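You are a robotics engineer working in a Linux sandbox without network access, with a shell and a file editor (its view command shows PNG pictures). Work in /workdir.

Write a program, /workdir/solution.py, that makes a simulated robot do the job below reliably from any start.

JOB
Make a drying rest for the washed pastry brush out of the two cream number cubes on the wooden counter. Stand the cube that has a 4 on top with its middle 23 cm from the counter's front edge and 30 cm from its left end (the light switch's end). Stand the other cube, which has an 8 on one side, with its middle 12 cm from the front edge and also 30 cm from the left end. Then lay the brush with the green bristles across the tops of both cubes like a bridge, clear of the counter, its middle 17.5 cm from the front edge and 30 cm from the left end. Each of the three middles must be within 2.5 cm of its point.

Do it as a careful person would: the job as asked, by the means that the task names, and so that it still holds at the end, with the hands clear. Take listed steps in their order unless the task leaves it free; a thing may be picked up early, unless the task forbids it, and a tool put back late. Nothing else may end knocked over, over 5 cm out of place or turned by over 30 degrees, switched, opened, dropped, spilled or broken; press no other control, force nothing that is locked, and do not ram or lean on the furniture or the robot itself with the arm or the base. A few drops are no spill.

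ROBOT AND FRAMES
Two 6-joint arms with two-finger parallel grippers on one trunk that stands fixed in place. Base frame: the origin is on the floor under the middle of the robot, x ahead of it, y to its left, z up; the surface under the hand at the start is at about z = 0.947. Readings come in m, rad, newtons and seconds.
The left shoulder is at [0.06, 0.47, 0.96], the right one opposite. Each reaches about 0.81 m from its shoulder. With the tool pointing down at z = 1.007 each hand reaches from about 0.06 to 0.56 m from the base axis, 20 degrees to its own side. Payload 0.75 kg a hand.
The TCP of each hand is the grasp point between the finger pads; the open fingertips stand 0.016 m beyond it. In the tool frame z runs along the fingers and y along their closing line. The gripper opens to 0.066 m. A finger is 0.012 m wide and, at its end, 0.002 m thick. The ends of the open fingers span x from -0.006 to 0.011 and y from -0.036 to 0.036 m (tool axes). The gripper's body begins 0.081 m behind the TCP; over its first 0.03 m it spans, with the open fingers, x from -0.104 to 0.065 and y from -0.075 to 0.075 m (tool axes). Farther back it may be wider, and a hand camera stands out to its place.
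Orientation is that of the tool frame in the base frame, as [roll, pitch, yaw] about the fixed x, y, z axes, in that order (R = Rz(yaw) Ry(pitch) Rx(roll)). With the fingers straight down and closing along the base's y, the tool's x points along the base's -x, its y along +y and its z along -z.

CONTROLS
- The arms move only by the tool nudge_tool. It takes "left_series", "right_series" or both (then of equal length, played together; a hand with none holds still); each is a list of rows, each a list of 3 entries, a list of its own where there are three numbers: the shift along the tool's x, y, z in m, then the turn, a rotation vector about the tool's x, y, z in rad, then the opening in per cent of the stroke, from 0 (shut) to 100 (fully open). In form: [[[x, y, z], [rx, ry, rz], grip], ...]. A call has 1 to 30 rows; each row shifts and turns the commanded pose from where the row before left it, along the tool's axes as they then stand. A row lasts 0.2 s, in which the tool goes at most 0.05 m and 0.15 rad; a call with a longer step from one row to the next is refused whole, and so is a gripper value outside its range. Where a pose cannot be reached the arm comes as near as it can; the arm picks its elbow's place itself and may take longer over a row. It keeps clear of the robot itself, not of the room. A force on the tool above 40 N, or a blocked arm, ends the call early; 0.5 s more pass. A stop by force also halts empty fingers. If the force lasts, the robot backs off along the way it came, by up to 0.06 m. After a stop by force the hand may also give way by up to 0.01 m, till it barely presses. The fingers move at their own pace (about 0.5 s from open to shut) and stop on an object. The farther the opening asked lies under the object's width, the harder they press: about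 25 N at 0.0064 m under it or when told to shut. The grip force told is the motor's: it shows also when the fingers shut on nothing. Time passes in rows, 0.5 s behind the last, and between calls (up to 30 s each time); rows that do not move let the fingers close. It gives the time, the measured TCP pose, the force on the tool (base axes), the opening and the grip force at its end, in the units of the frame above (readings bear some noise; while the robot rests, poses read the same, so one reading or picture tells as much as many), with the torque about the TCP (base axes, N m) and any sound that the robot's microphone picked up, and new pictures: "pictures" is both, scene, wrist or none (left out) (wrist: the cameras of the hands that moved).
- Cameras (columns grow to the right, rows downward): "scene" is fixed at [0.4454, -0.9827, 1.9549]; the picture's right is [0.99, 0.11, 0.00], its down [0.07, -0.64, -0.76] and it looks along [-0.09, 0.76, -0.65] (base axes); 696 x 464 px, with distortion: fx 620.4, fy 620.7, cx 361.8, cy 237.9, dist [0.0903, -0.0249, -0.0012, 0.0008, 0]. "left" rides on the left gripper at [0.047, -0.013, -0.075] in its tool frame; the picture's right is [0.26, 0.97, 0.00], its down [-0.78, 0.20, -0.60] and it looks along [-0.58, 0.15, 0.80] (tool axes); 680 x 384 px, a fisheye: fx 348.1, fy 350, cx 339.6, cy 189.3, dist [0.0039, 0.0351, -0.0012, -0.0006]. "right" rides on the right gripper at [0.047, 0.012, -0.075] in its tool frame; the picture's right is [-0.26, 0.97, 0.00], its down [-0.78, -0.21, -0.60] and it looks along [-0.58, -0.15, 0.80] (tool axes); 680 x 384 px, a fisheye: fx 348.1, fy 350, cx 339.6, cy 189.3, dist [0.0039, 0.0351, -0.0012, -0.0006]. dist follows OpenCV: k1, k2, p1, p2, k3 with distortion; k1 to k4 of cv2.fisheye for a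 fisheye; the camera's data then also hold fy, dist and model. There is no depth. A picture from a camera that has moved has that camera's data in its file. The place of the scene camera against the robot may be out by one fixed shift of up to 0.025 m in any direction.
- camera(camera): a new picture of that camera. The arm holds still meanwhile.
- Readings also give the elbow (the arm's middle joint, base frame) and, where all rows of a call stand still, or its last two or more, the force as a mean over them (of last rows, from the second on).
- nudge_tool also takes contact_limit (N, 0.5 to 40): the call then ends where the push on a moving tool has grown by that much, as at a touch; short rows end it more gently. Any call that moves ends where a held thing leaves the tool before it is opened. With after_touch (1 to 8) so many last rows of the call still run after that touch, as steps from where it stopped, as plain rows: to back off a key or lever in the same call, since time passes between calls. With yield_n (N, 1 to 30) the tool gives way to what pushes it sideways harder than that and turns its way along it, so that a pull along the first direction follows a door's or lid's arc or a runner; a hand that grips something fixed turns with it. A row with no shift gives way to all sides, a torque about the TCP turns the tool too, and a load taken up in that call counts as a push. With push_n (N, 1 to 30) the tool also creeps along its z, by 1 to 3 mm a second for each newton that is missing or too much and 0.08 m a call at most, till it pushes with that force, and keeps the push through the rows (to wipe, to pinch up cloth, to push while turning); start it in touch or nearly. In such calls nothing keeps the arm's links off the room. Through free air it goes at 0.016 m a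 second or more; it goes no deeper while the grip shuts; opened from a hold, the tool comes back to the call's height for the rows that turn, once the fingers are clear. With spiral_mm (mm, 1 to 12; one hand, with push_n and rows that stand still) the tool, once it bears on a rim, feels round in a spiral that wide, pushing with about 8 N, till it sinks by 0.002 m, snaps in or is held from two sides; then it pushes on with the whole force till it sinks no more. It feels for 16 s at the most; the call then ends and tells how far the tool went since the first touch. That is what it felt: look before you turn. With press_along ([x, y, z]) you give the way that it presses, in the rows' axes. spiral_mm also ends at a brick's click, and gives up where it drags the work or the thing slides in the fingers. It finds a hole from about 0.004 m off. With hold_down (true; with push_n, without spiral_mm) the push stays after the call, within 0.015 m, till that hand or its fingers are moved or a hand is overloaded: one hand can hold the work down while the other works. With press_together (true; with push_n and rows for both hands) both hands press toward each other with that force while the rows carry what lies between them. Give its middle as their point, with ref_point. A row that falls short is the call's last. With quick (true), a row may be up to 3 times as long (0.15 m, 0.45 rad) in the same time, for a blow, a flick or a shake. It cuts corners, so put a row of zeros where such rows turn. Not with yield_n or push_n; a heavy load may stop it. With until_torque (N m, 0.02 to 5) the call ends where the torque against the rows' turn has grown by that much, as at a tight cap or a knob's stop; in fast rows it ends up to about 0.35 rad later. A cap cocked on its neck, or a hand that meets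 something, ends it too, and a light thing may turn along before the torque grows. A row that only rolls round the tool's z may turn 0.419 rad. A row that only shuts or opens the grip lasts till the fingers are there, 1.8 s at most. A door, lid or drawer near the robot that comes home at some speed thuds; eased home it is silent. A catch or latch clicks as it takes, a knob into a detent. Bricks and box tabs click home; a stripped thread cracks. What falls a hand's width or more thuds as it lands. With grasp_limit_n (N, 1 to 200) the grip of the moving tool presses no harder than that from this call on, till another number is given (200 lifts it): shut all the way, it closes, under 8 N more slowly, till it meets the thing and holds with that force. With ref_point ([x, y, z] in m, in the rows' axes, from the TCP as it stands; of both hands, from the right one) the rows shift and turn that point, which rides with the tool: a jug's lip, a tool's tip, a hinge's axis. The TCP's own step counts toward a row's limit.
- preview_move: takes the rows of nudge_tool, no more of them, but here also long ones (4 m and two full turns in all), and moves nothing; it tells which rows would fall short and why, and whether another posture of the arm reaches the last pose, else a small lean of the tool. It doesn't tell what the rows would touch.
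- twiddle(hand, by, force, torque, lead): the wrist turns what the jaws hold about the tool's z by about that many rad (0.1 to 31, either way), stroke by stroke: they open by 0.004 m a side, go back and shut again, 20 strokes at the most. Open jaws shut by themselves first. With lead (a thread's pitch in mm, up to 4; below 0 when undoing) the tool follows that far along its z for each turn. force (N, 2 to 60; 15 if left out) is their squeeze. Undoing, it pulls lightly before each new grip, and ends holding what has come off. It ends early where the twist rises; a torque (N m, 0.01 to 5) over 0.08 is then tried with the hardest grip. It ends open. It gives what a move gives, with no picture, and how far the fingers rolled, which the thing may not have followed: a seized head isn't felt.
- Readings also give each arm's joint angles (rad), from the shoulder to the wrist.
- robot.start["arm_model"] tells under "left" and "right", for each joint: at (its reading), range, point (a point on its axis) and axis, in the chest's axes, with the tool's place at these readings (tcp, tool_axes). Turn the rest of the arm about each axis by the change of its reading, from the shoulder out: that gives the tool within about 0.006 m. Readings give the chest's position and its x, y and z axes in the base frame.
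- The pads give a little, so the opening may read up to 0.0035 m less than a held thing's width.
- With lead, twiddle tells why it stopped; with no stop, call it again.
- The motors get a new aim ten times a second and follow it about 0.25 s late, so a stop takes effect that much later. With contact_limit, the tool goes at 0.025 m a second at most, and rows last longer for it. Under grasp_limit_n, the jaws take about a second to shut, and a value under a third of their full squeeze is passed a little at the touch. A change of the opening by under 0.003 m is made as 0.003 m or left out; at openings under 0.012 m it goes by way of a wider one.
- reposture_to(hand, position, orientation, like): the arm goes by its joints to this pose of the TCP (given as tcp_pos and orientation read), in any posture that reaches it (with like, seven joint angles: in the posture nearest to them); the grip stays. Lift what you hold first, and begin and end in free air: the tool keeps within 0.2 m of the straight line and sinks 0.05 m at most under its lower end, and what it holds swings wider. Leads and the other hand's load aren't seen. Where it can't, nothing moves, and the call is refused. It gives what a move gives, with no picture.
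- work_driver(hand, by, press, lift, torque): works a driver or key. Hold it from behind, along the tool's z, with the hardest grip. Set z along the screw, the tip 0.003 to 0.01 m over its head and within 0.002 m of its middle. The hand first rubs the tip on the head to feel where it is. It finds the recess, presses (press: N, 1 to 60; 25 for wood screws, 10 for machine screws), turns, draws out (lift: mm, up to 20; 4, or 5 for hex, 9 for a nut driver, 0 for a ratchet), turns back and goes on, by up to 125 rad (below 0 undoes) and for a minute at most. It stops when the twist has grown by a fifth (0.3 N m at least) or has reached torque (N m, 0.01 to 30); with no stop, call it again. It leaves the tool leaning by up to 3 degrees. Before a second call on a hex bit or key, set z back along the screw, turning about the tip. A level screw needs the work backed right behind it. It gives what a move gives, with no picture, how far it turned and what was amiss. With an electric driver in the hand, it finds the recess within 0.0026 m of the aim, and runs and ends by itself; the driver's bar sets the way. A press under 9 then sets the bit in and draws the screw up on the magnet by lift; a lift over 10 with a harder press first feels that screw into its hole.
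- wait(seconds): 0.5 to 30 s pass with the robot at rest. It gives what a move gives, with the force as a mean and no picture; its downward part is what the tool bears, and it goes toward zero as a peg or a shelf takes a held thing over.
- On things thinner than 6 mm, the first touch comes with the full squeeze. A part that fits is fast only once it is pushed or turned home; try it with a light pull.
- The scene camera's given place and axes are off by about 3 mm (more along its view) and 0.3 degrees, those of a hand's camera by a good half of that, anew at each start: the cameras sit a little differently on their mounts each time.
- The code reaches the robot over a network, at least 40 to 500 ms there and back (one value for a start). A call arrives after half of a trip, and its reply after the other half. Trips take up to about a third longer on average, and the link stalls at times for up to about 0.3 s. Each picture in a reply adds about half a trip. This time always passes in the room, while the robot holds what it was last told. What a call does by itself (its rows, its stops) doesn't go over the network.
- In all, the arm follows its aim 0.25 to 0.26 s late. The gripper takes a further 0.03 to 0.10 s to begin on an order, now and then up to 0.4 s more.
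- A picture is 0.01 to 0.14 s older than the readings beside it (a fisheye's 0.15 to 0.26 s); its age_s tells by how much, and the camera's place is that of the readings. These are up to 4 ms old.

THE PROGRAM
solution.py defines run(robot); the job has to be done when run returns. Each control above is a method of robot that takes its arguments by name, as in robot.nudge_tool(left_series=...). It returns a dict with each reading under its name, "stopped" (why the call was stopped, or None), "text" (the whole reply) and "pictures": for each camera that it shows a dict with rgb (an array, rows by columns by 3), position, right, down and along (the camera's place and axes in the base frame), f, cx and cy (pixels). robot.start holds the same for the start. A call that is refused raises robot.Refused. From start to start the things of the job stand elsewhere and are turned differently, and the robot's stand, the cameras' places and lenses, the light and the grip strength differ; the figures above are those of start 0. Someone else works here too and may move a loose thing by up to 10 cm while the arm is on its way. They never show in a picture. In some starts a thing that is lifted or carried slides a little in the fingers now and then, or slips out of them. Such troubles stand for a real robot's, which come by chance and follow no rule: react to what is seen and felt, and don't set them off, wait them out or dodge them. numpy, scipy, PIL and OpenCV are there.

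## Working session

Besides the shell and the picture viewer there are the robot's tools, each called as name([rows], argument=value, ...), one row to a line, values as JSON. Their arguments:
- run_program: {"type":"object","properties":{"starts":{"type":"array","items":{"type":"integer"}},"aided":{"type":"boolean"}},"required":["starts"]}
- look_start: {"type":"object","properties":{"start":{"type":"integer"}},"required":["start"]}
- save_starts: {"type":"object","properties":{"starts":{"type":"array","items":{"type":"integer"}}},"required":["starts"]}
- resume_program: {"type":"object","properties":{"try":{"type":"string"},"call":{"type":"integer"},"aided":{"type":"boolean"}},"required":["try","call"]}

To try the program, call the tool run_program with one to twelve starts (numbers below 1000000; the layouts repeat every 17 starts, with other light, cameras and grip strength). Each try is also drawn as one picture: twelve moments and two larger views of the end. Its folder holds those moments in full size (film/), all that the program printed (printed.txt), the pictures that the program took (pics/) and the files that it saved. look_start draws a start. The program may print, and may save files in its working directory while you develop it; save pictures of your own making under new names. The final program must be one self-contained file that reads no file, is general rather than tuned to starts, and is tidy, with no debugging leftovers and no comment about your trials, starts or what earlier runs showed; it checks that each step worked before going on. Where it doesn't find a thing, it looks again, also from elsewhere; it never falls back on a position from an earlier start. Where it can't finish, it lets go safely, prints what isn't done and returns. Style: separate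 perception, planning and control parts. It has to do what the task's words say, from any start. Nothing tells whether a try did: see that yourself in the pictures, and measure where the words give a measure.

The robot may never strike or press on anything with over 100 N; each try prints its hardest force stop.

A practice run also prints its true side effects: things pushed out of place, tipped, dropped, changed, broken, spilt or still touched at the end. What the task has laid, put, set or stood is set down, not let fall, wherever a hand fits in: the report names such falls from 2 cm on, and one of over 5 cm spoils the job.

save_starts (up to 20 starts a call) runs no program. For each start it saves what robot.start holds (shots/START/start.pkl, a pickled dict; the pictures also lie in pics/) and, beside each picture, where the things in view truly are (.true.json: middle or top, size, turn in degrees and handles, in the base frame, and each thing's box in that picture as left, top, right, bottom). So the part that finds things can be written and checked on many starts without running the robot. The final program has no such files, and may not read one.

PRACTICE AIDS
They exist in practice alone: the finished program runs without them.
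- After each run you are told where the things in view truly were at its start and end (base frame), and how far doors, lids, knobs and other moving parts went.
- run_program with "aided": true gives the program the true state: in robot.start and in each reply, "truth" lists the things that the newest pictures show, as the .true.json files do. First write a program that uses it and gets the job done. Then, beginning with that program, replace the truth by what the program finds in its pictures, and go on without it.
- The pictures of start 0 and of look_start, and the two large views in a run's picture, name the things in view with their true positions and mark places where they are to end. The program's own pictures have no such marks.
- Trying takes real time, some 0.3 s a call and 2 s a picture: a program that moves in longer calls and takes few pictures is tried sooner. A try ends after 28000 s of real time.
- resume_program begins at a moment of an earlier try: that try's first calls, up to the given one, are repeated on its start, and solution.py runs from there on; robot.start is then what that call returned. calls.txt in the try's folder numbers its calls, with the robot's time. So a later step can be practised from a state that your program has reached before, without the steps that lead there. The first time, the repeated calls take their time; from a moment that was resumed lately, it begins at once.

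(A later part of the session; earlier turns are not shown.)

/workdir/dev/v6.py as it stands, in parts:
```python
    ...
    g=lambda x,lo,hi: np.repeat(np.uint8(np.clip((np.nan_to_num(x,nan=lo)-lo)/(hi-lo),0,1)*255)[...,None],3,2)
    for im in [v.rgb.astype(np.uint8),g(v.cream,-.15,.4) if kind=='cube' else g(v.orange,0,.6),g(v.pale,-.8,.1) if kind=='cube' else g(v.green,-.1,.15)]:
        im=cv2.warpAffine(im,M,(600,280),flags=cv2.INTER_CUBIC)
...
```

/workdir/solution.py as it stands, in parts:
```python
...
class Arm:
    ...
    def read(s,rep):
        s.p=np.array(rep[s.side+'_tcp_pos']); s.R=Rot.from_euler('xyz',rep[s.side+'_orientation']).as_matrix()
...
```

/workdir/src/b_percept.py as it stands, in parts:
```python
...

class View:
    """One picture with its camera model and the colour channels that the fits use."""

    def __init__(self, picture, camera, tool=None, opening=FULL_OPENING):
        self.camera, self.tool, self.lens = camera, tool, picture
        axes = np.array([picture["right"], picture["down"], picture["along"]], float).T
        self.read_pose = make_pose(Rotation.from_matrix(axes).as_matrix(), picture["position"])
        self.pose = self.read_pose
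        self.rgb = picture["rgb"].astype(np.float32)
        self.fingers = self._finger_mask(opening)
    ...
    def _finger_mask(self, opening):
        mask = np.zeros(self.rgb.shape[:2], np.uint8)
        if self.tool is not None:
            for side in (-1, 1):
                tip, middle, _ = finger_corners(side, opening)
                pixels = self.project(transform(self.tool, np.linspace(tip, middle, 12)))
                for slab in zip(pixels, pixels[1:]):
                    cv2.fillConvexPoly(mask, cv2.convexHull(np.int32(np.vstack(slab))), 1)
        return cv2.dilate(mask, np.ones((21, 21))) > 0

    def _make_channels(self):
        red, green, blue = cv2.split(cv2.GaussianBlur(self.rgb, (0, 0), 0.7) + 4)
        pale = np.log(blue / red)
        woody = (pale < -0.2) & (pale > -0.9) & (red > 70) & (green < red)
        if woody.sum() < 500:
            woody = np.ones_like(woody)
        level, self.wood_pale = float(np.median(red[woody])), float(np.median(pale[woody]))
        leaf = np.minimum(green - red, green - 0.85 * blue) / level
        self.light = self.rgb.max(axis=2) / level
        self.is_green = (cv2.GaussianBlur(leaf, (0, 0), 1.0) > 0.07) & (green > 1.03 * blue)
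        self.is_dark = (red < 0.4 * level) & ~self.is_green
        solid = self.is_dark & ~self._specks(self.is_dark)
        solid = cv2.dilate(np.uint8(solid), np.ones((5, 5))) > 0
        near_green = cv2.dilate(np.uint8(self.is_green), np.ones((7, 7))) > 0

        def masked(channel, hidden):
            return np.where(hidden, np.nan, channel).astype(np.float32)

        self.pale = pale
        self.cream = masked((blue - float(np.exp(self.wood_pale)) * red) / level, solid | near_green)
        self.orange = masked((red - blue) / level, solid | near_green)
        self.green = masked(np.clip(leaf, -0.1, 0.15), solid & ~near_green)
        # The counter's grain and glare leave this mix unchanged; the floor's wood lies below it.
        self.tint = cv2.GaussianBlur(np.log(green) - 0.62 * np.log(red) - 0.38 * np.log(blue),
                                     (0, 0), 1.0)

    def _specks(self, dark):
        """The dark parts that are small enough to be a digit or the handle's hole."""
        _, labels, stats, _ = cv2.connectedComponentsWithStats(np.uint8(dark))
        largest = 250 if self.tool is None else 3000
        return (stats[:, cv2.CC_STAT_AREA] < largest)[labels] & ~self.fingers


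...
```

View /workdir/dev/o.png

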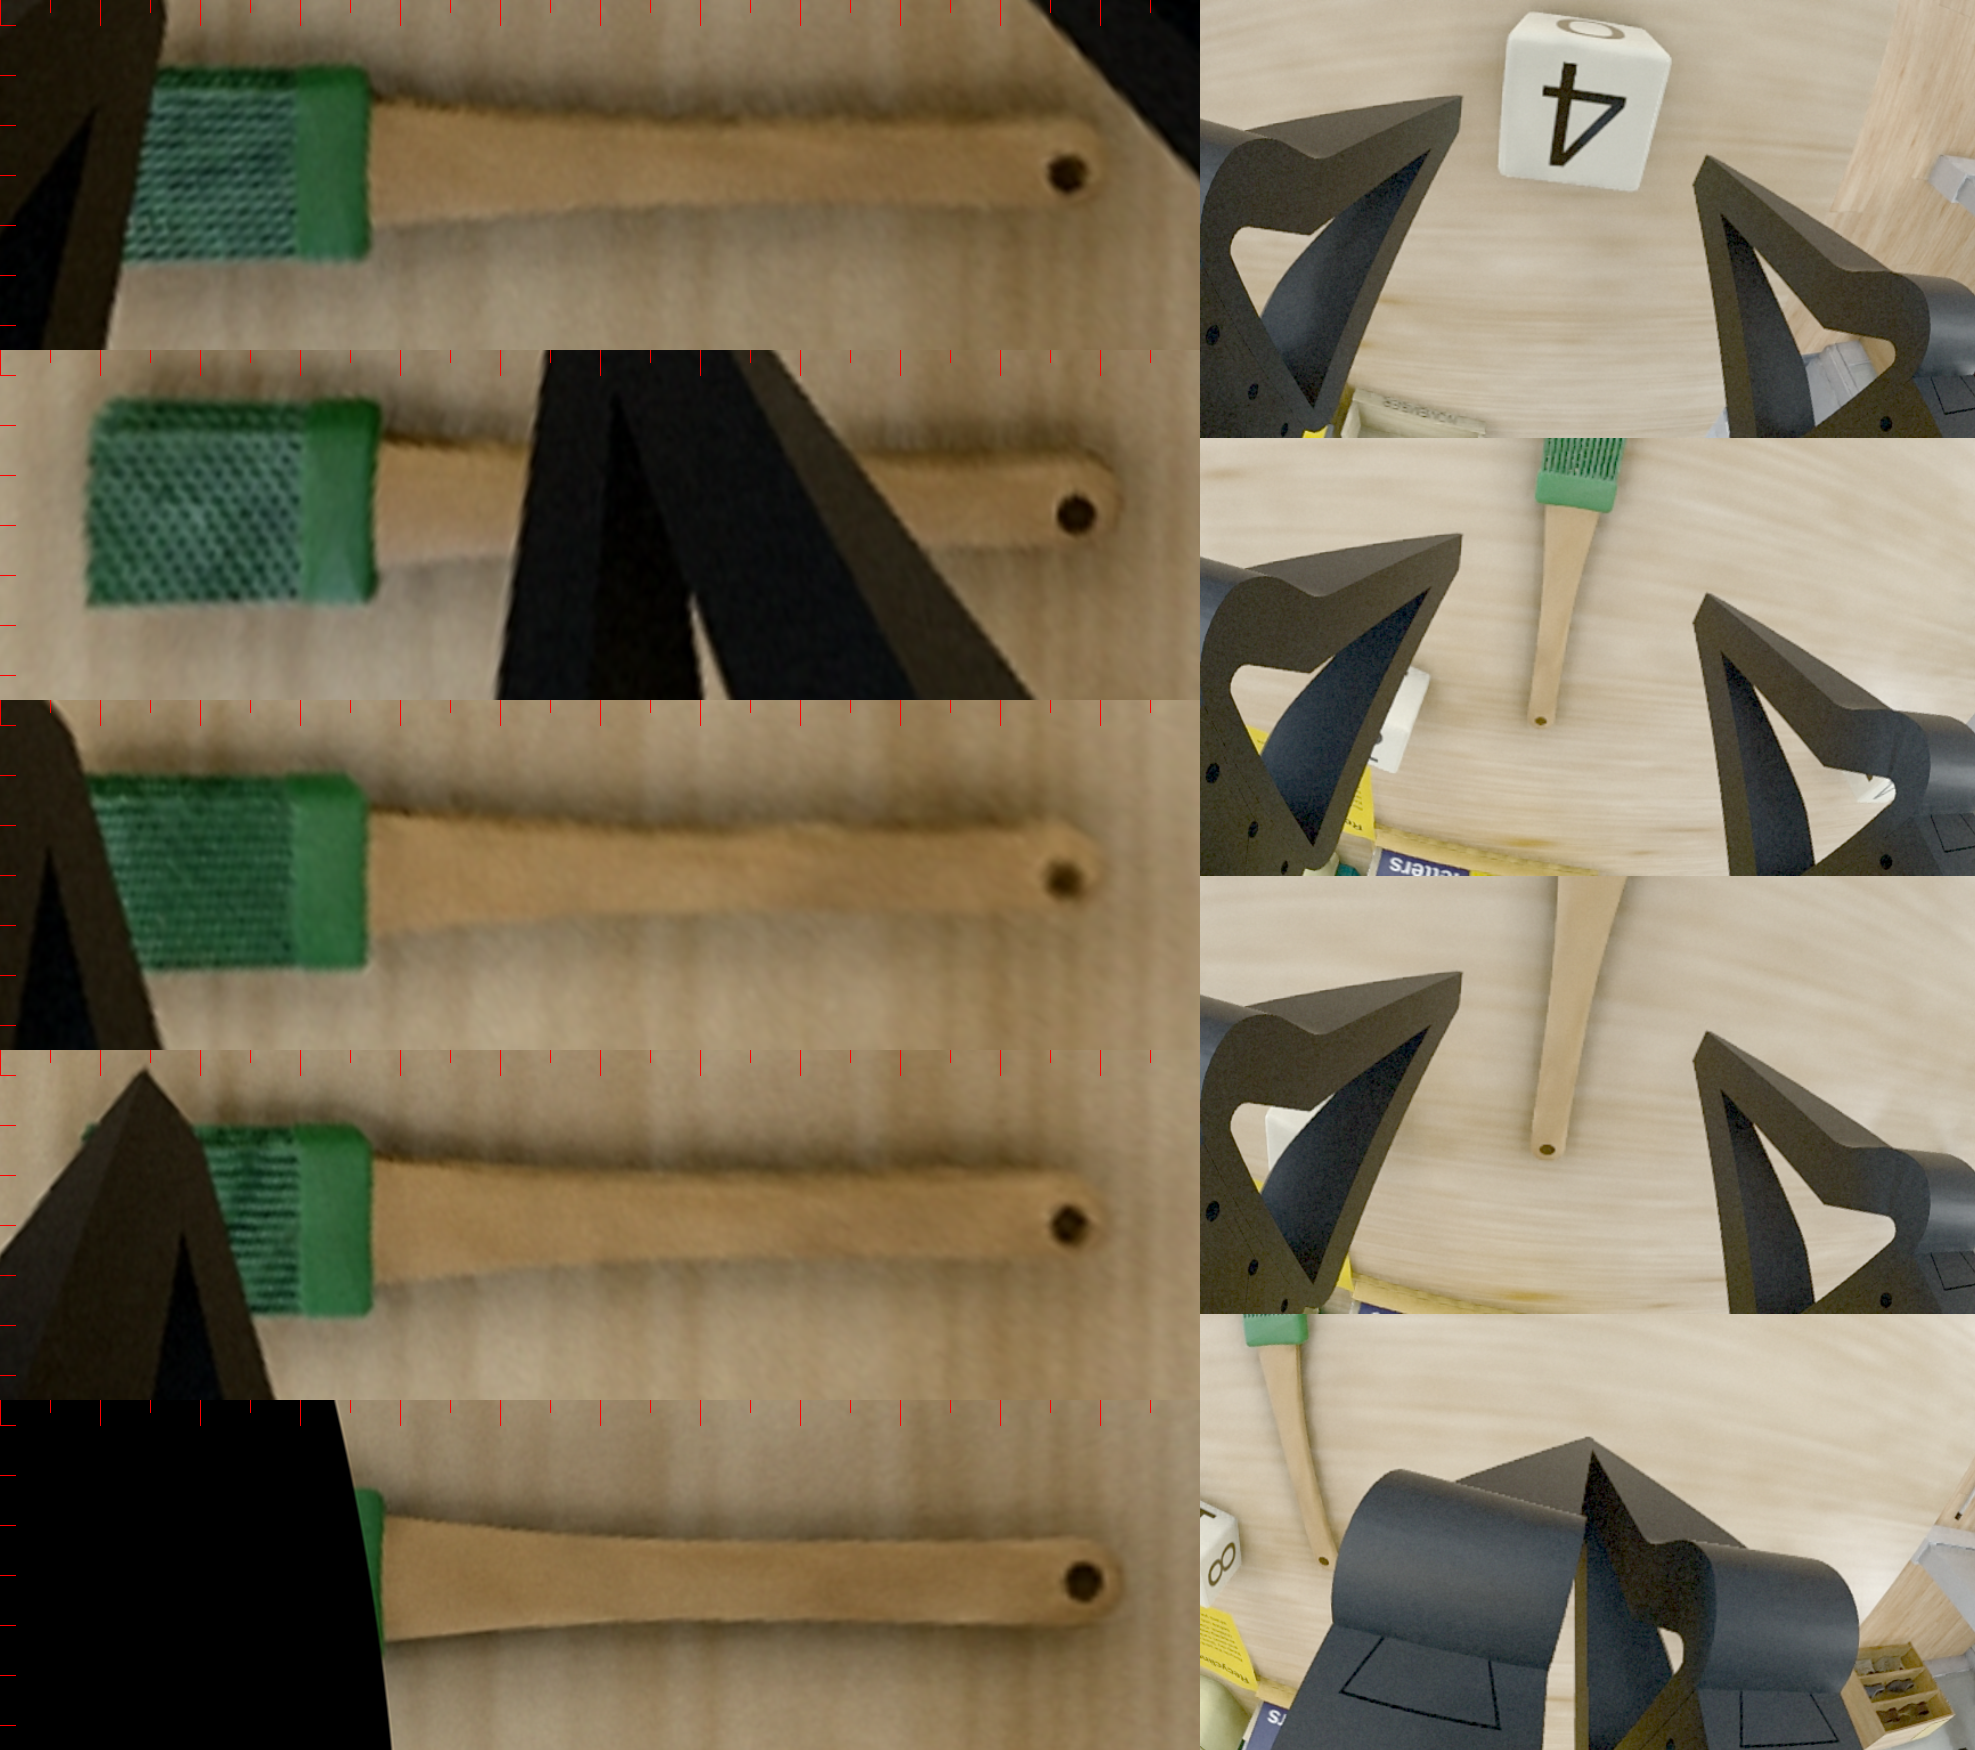

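```bash
cd /workdir; python3 - <<'EOF'
s=open('src/b_percept.py').read()
a=s.index("    def _make_channels(self):"); b=s.index("    def _specks(")
s=s[:a]+'''    def _make_channels(self):
        smooth = cv2.GaussianBlur(self.rgb, (0, 0), 0.7) + 4
        red, green, blue = cv2.split(smooth)
        woody = (blue < 0.9 * red) & (blue > 0.4 * red) & (red > 70) & (green < red)
        gains = WOOD_COLOUR / np.median(smooth[woody if woody.sum() > 500 else red > 0], axis=0)
        red, green, blue = cv2.split(np.float32(smooth * gains))
        leaf = np.minimum(green - 1.1 * red, green - 1.1 * blue)
        self.light = np.float32(self.rgb * gains).max(axis=2)
        self.is_green = cv2.GaussianBlur(leaf, (0, 0), 1.0) > 0.04
        self.is_dark = (red < 0.4) & ~self.is_green
        solid = grown(self.is_dark & ~self._specks(self.is_dark), 2)
        near_green = grown(self.is_green, 3)

        def masked(channel, hidden):
            return np.where(hidden, np.nan, channel).astype(np.float32)

        self.cream = masked(blue / red, solid | near_green)
        self.orange = masked(red - blue, solid | near_green)
        self.green = masked(np.clip(green - red, -0.2, 0.15), solid & ~near_green)
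        # The counter's grain and glare leave this mix unchanged; the floor's wood lies below it.
        self.tint = cv2.GaussianBlur(np.log(green) - 0.62 * np.log(red) - 0.38 * np.log(blue),
                                     (0, 0), 1.0)

'''+s[b:]
s=s.replace("return cv2.dilate(mask, np.ones((21, 21))) > 0","return grown(mask, 10)")
s=s.replace('''class View:
''','''WOOD_COLOUR = np.array([1.0, 0.83, 0.62])   # pictures are balanced to give wood this colour


def grown(mask, pixels):
    return cv2.dilate(np.uint8(mask), np.ones((2 * pixels + 1,) * 2)) > 0


class View:
''')
open('src/b_percept.py','w').write(s)
s=open('dev/v6.py').read()
s=s.replace("g(v.cream,-.15,.4)","g(v.cream,.4,1)").replace("g(v.pale,-.8,.1)","g(v.light,0,1.5)").replace("g(v.green,-.1,.15)","g(v.green,-.2,.15)")
open('dev/v6.py','w').write(s)
EOF
cd dev; rm o.png; python3 v6.py | sed 's/np.float64//g'
```

```text
0 1.0 0.9074074074074074 True [(0.305), (0.328), (0.46), (0.011), (0.388), (0.604), (0.673), (0.69), (0.564), (0.638), (0.707), (0.037), (0.353), (0.915)]
16 1.0 0.5370370370370371 True [(0.422), (0.589), (0.401), (0.559), (0.704), (0.346), (0.441), (0.658), (0.051), (0.442), (0.91), (0.407), (0.868), (0.625)]
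8 0.8888888888888888 0.35714285714285715 True [(0.598), (0.206), (0.406), (0.323), (0.893), (1.033), (0.893), (0.147), (0.185), (0.481), (0.634), (0.269), (0.333), (0.379)]
14 0.8253968253968254 0.3076923076923077 True [(0.47), (0.303), (0.579), (0.206), (0.271), (0.24), (0.596), (1.354), (0.482), (0.445), (0.653), (0.621), (0.773), (1.321)]
7 1.0 0.7407407407407407 True [(0.786), (0.588), (0.491), (0.594), (0.033), (0.555), (0.065), (0.638), (0.247), (0.338), (0.846), (0.8), (0.559), (0.586)]
15 1.0 0.7962962962962963 True [(0.285), (0.499), (0.012), (0.582), (0.453), (0.596), (0.042), (0.709), (0.535), (0.542), (0.643), (0.653), (0.495), (0.441)]
```

View /workdir/dev/o.png

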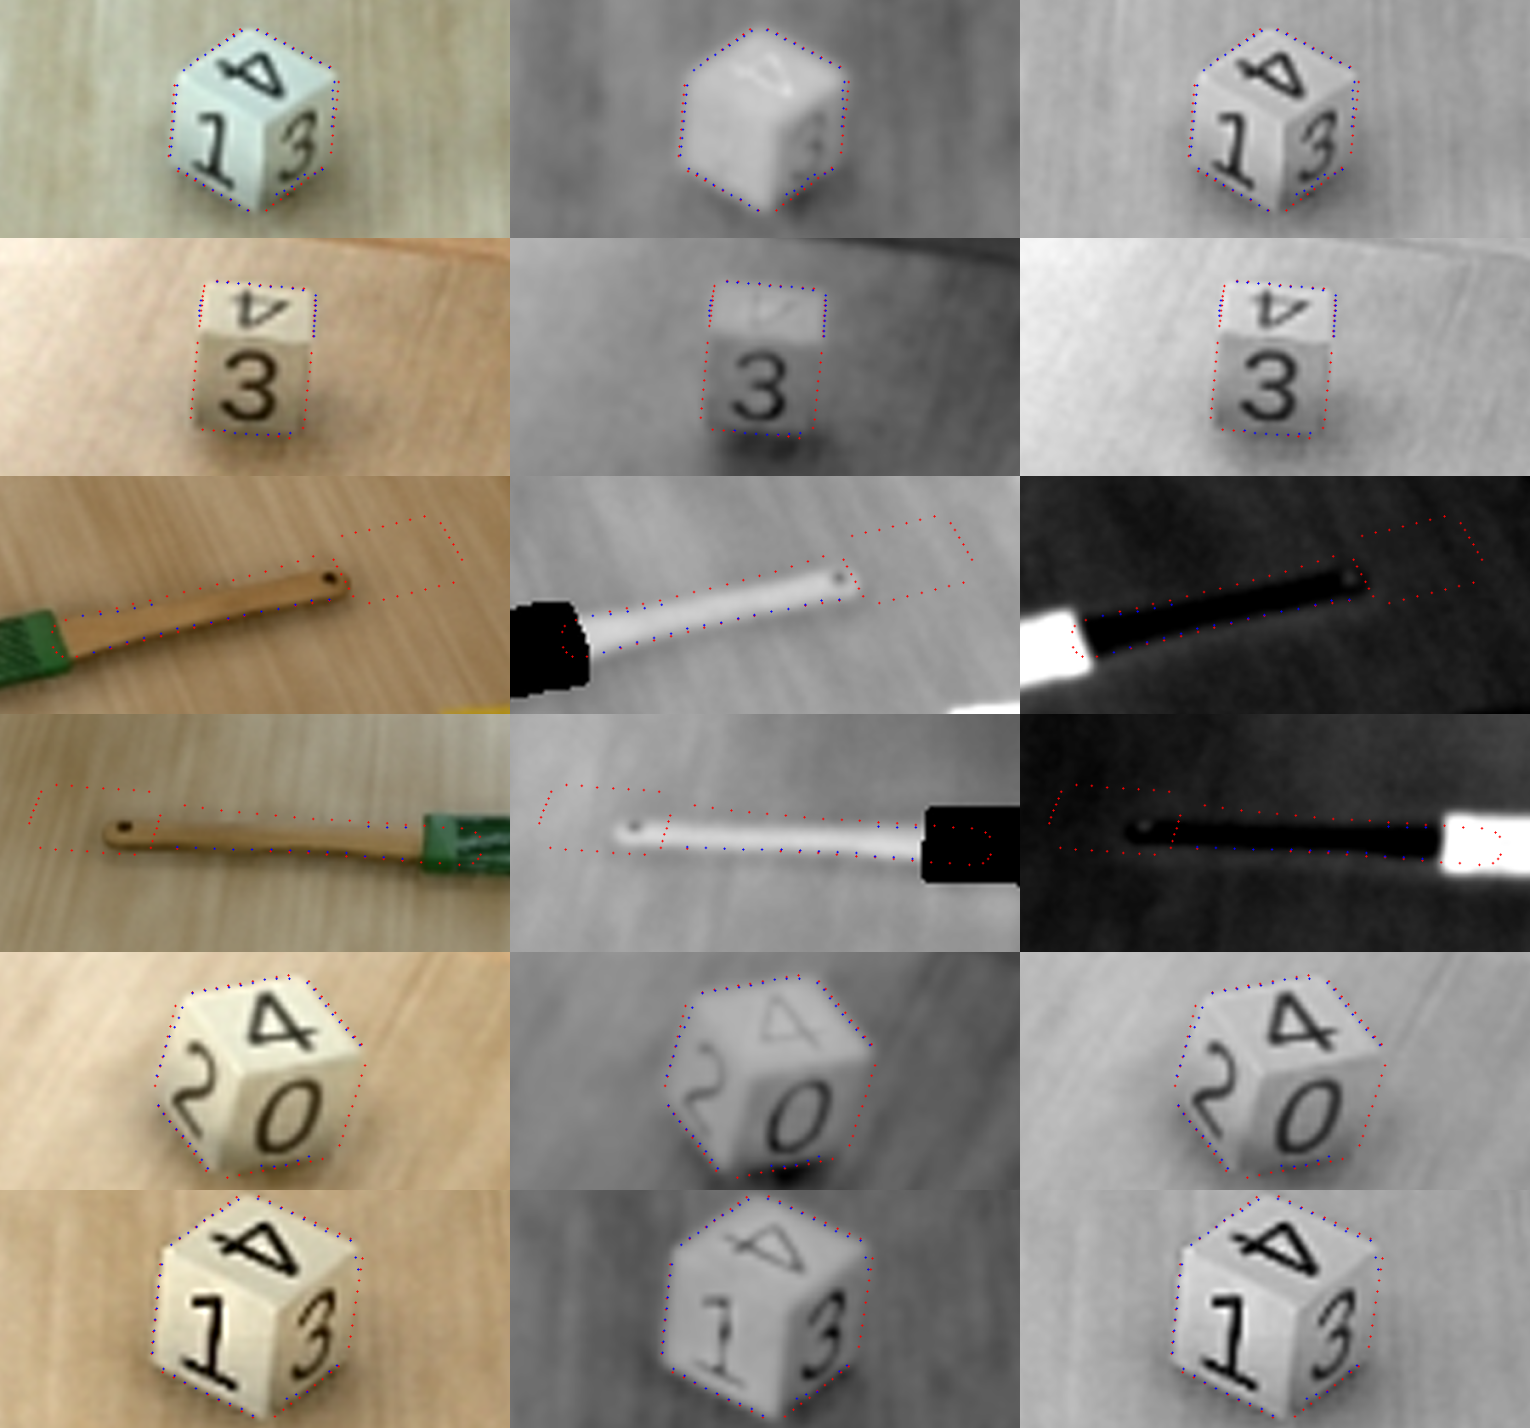

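```bash
cd /workdir && ls -la . src dev runs shots | head -100 && cat src/a_head.py
```

```text
.:
total 40
drwxr-xr-x  8 agent agent 4096 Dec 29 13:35 .
drwxr-xr-x 22 root  root  4096 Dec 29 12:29 ..
drwxr-xr-x  2 agent agent 4096 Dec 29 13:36 dev
drwxr-xr-x  2 agent agent 4096 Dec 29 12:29 pics
drwxr-xr-x 10 agent agent 4096 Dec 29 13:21 runs
drwxr-xr-x 19 agent agent 4096 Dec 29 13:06 shots
-rw-r--r--  1 agent agent 4650 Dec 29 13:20 solution.py
drwxr-xr-x  2 agent agent 4096 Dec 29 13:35 src
drwxr-xr-x  3 agent agent 4096 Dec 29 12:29 start0

dev:
total 16144
drwxr-xr-x 2 agent agent    4096 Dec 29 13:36 .
drwxr-xr-x 8 agent agent    4096 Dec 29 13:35 ..
-rw-r--r-- 1 agent agent   14024 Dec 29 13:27 err.pkl
-rw-r--r-- 1 agent agent    4100 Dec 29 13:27 err.py
-rw-r--r-- 1 agent agent 3327812 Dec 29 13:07 left0.png
-rw-r--r-- 1 agent agent 2921878 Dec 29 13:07 left1.png
-rw-r--r-- 1 agent agent    1346 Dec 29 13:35 lib.py
-rw-r--r-- 1 agent agent 1546200 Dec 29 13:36 o.png
-rw-r--r-- 1 agent agent 3004671 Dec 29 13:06 scene0.png
-rw-r--r-- 1 agent agent 3040068 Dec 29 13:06 scene1.png
-rw-r--r-- 1 agent agent 2582324 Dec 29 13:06 scene2.png
-rw-r--r-- 1 agent agent   21618 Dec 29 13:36 sol.py
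-rw-r--r-- 1 agent agent     746 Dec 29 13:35 t1.py
-rw-r--r-- 1 agent agent    1599 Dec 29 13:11 util.py
-rw-r--r-- 1 agent agent     888 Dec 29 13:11 v1.py
-rw-r--r-- 1 agent agent     794 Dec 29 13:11 v2.py
-rw-r--r-- 1 agent agent     970 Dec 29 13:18 v3.py
-rw-r--r-- 1 agent agent     628 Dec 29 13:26 v4.py
-rw-r--r-- 1 agent agent    2771 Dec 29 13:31 v5.py
-rw-r--r-- 1 agent agent    1296 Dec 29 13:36 v6.py

runs:
total 40
drwxr-xr-x 10 agent agent 4096 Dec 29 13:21 .
drwxr-xr-x  8 agent agent 4096 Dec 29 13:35 ..
drwxr-xr-x  3 agent agent 4096 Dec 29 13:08 002_start12
drwxr-xr-x  4 agent agent 4096 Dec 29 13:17 003_start14
drwxr-xr-x  4 agent agent 4096 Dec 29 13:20 004_start0
drwxr-xr-x  4 agent agent 4096 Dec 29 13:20 004_start10
drwxr-xr-x  4 agent agent 4096 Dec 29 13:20 004_start6
drwxr-xr-x  4 agent agent 4096 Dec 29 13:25 005_start0
drwxr-xr-x  4 agent agent 4096 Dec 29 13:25 005_start10
drwxr-xr-x  4 agent agent 4096 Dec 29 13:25 005_start6

shots:
total 76
drwxr-xr-x 19 agent agent 4096 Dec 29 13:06 .
drwxr-xr-x  8 agent agent 4096 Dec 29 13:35 ..
drwxr-xr-x  3 agent agent 4096 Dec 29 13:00 0
drwxr-xr-x  3 agent agent 4096 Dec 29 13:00 1
drwxr-xr-x  3 agent agent 4096 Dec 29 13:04 10
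drwxr-xr-x  3 agent agent 4096 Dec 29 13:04 11
drwxr-xr-x  3 agent agent 4096 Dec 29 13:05 12
drwxr-xr-x  3 agent agent 4096 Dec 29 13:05 13
drwxr-xr-x  3 agent agent 4096 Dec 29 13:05 14
drwxr-xr-x  3 agent agent 4096 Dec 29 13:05 15
drwxr-xr-x  3 agent agent 4096 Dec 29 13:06 16
drwxr-xr-x  3 agent agent 4096 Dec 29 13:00 2
drwxr-xr-x  3 agent agent 4096 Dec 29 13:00 3
drwxr-xr-x  3 agent agent 4096 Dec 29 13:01 4
drwxr-xr-x  3 agent agent 4096 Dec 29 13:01 5
drwxr-xr-x  3 agent agent 4096 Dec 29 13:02 6
drwxr-xr-x  3 agent agent 4096 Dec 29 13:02 7
drwxr-xr-x  3 agent agent 4096 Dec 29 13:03 8
drwxr-xr-x  3 agent agent 4096 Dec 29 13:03 9

src:
total 32
drwxr-xr-x 2 agent agent  4096 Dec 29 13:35 .
drwxr-xr-x 8 agent agent  4096 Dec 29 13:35 ..
-rw-r--r-- 1 agent agent  3449 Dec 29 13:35 a_head.py
-rw-r--r-- 1 agent agent 18169 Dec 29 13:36 b_percept.py
"""Build a drying rest from two number cubes and lay the pastry brush across it.

Perception finds the counter's corner, the cubes and the brush by fitting their outlines, and
learns the errors of the cameras and arms from the same pictures. Planning chooses an arm, a
grasp and, where one arm cannot do the whole way, a stop on the counter. Control carries out one
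move at a time and looks again after each.
"""
import itertools
from dataclasses import dataclass, field

import cv2
import numpy as np
from scipy.spatial.transform import Rotation

# ======================================================================================
# The job, the things and the hand (metres, radians)
# ======================================================================================

COUNTER_Z = 0.947
FREE_DEPTH = 0.47       # letters and tins stand farther back than this from the front edge
GOALS = {"four": (0.23, 0.30), "eight": (0.12, 0.30), "brush": (0.175, 0.30)}  # front, left
TOLERANCE = 0.025
LABELS = {"four": "the cube with the 4 on top", "eight": "the cube with the 8 on a side",
          "brush": "the brush"}
CUBES = ("four", "eight")

CUBE_SIZE = 0.05
BRUSH_HALF = np.array([0.103, 0.018, 0.0055])   # the brush's x runs from bristles to handle
BRUSH_NECK = -0.047                             # where the green head meets the handle
HANDLE_PROFILE = ([-0.047, -0.025, 0.0, 0.02, 0.094], [0.0125, 0.010, 0.0083, 0.008, 0.0085])

FULL_OPENING = 0.066
FINGERTIP = 0.016
# Cross-sections of a finger in the tool frame: z, least x, greatest x, thickness.
FINGER_SECTIONS = [(FINGERTIP, -0.006, 0.011, 0.003), (-0.045, -0.030, 0.022, 0.030),
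                   (-0.081, -0.045, 0.030, 0.042)]
UP = np.array([0.0, 0.0, 1.0])


# ======================================================================================
# Geometry: poses are 4 x 4 matrices
# ======================================================================================

def make_pose(rotation, position):
    pose = np.eye(4)
    pose[:3, :3], pose[:3, 3] = rotation, position
    return pose


def rotation_of(vector):
    return cv2.Rodrigues(np.asarray(vector, float))[0]


def vector_of(rotation):
    return Rotation.from_matrix(rotation).as_rotvec()


def flat_pose(x, y, z, yaw):
    return make_pose(rotation_of(yaw * UP), (x, y, z))


def yaw_of(pose):
    return np.arctan2(pose[1, 0], pose[0, 0])


def transform(pose, points):
    return np.asarray(points) @ pose[:3, :3].T + pose[:3, 3]


def to_local(pose, points):
    return (np.asarray(points) - pose[:3, 3]) @ pose[:3, :3]


def displaced(pose, shift=(0.0, 0.0, 0.0), turn=(0.0, 0.0, 0.0)):
    """The pose shifted, and turned about its own origin, along the base axes."""
    return make_pose(rotation_of(turn) @ pose[:3, :3], pose[:3, 3] + shift)


def flat_distance(a, b):
    return float(np.linalg.norm(a[:2, 3] - b[:2, 3]))


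def wrap(angle, period=2 * np.pi):
    return (angle + period / 2) % period - period / 2


def unit(vectors):
    return vectors / (np.linalg.norm(vectors, axis=-1, keepdims=True) + 1e-12)


def grid(*axes):
    return np.stack(np.meshgrid(*axes, indexing="ij"), axis=-1)


def finger_corners(side, opening):
    """The corners of one finger (side -1 or 1) in the tool frame, section by section."""
    return np.array([[(x, side * (opening / 2 + out), z) for x in (low, high) for out in (0, thick)]
                     for z, low, high, thick in FINGER_SECTIONS])
```

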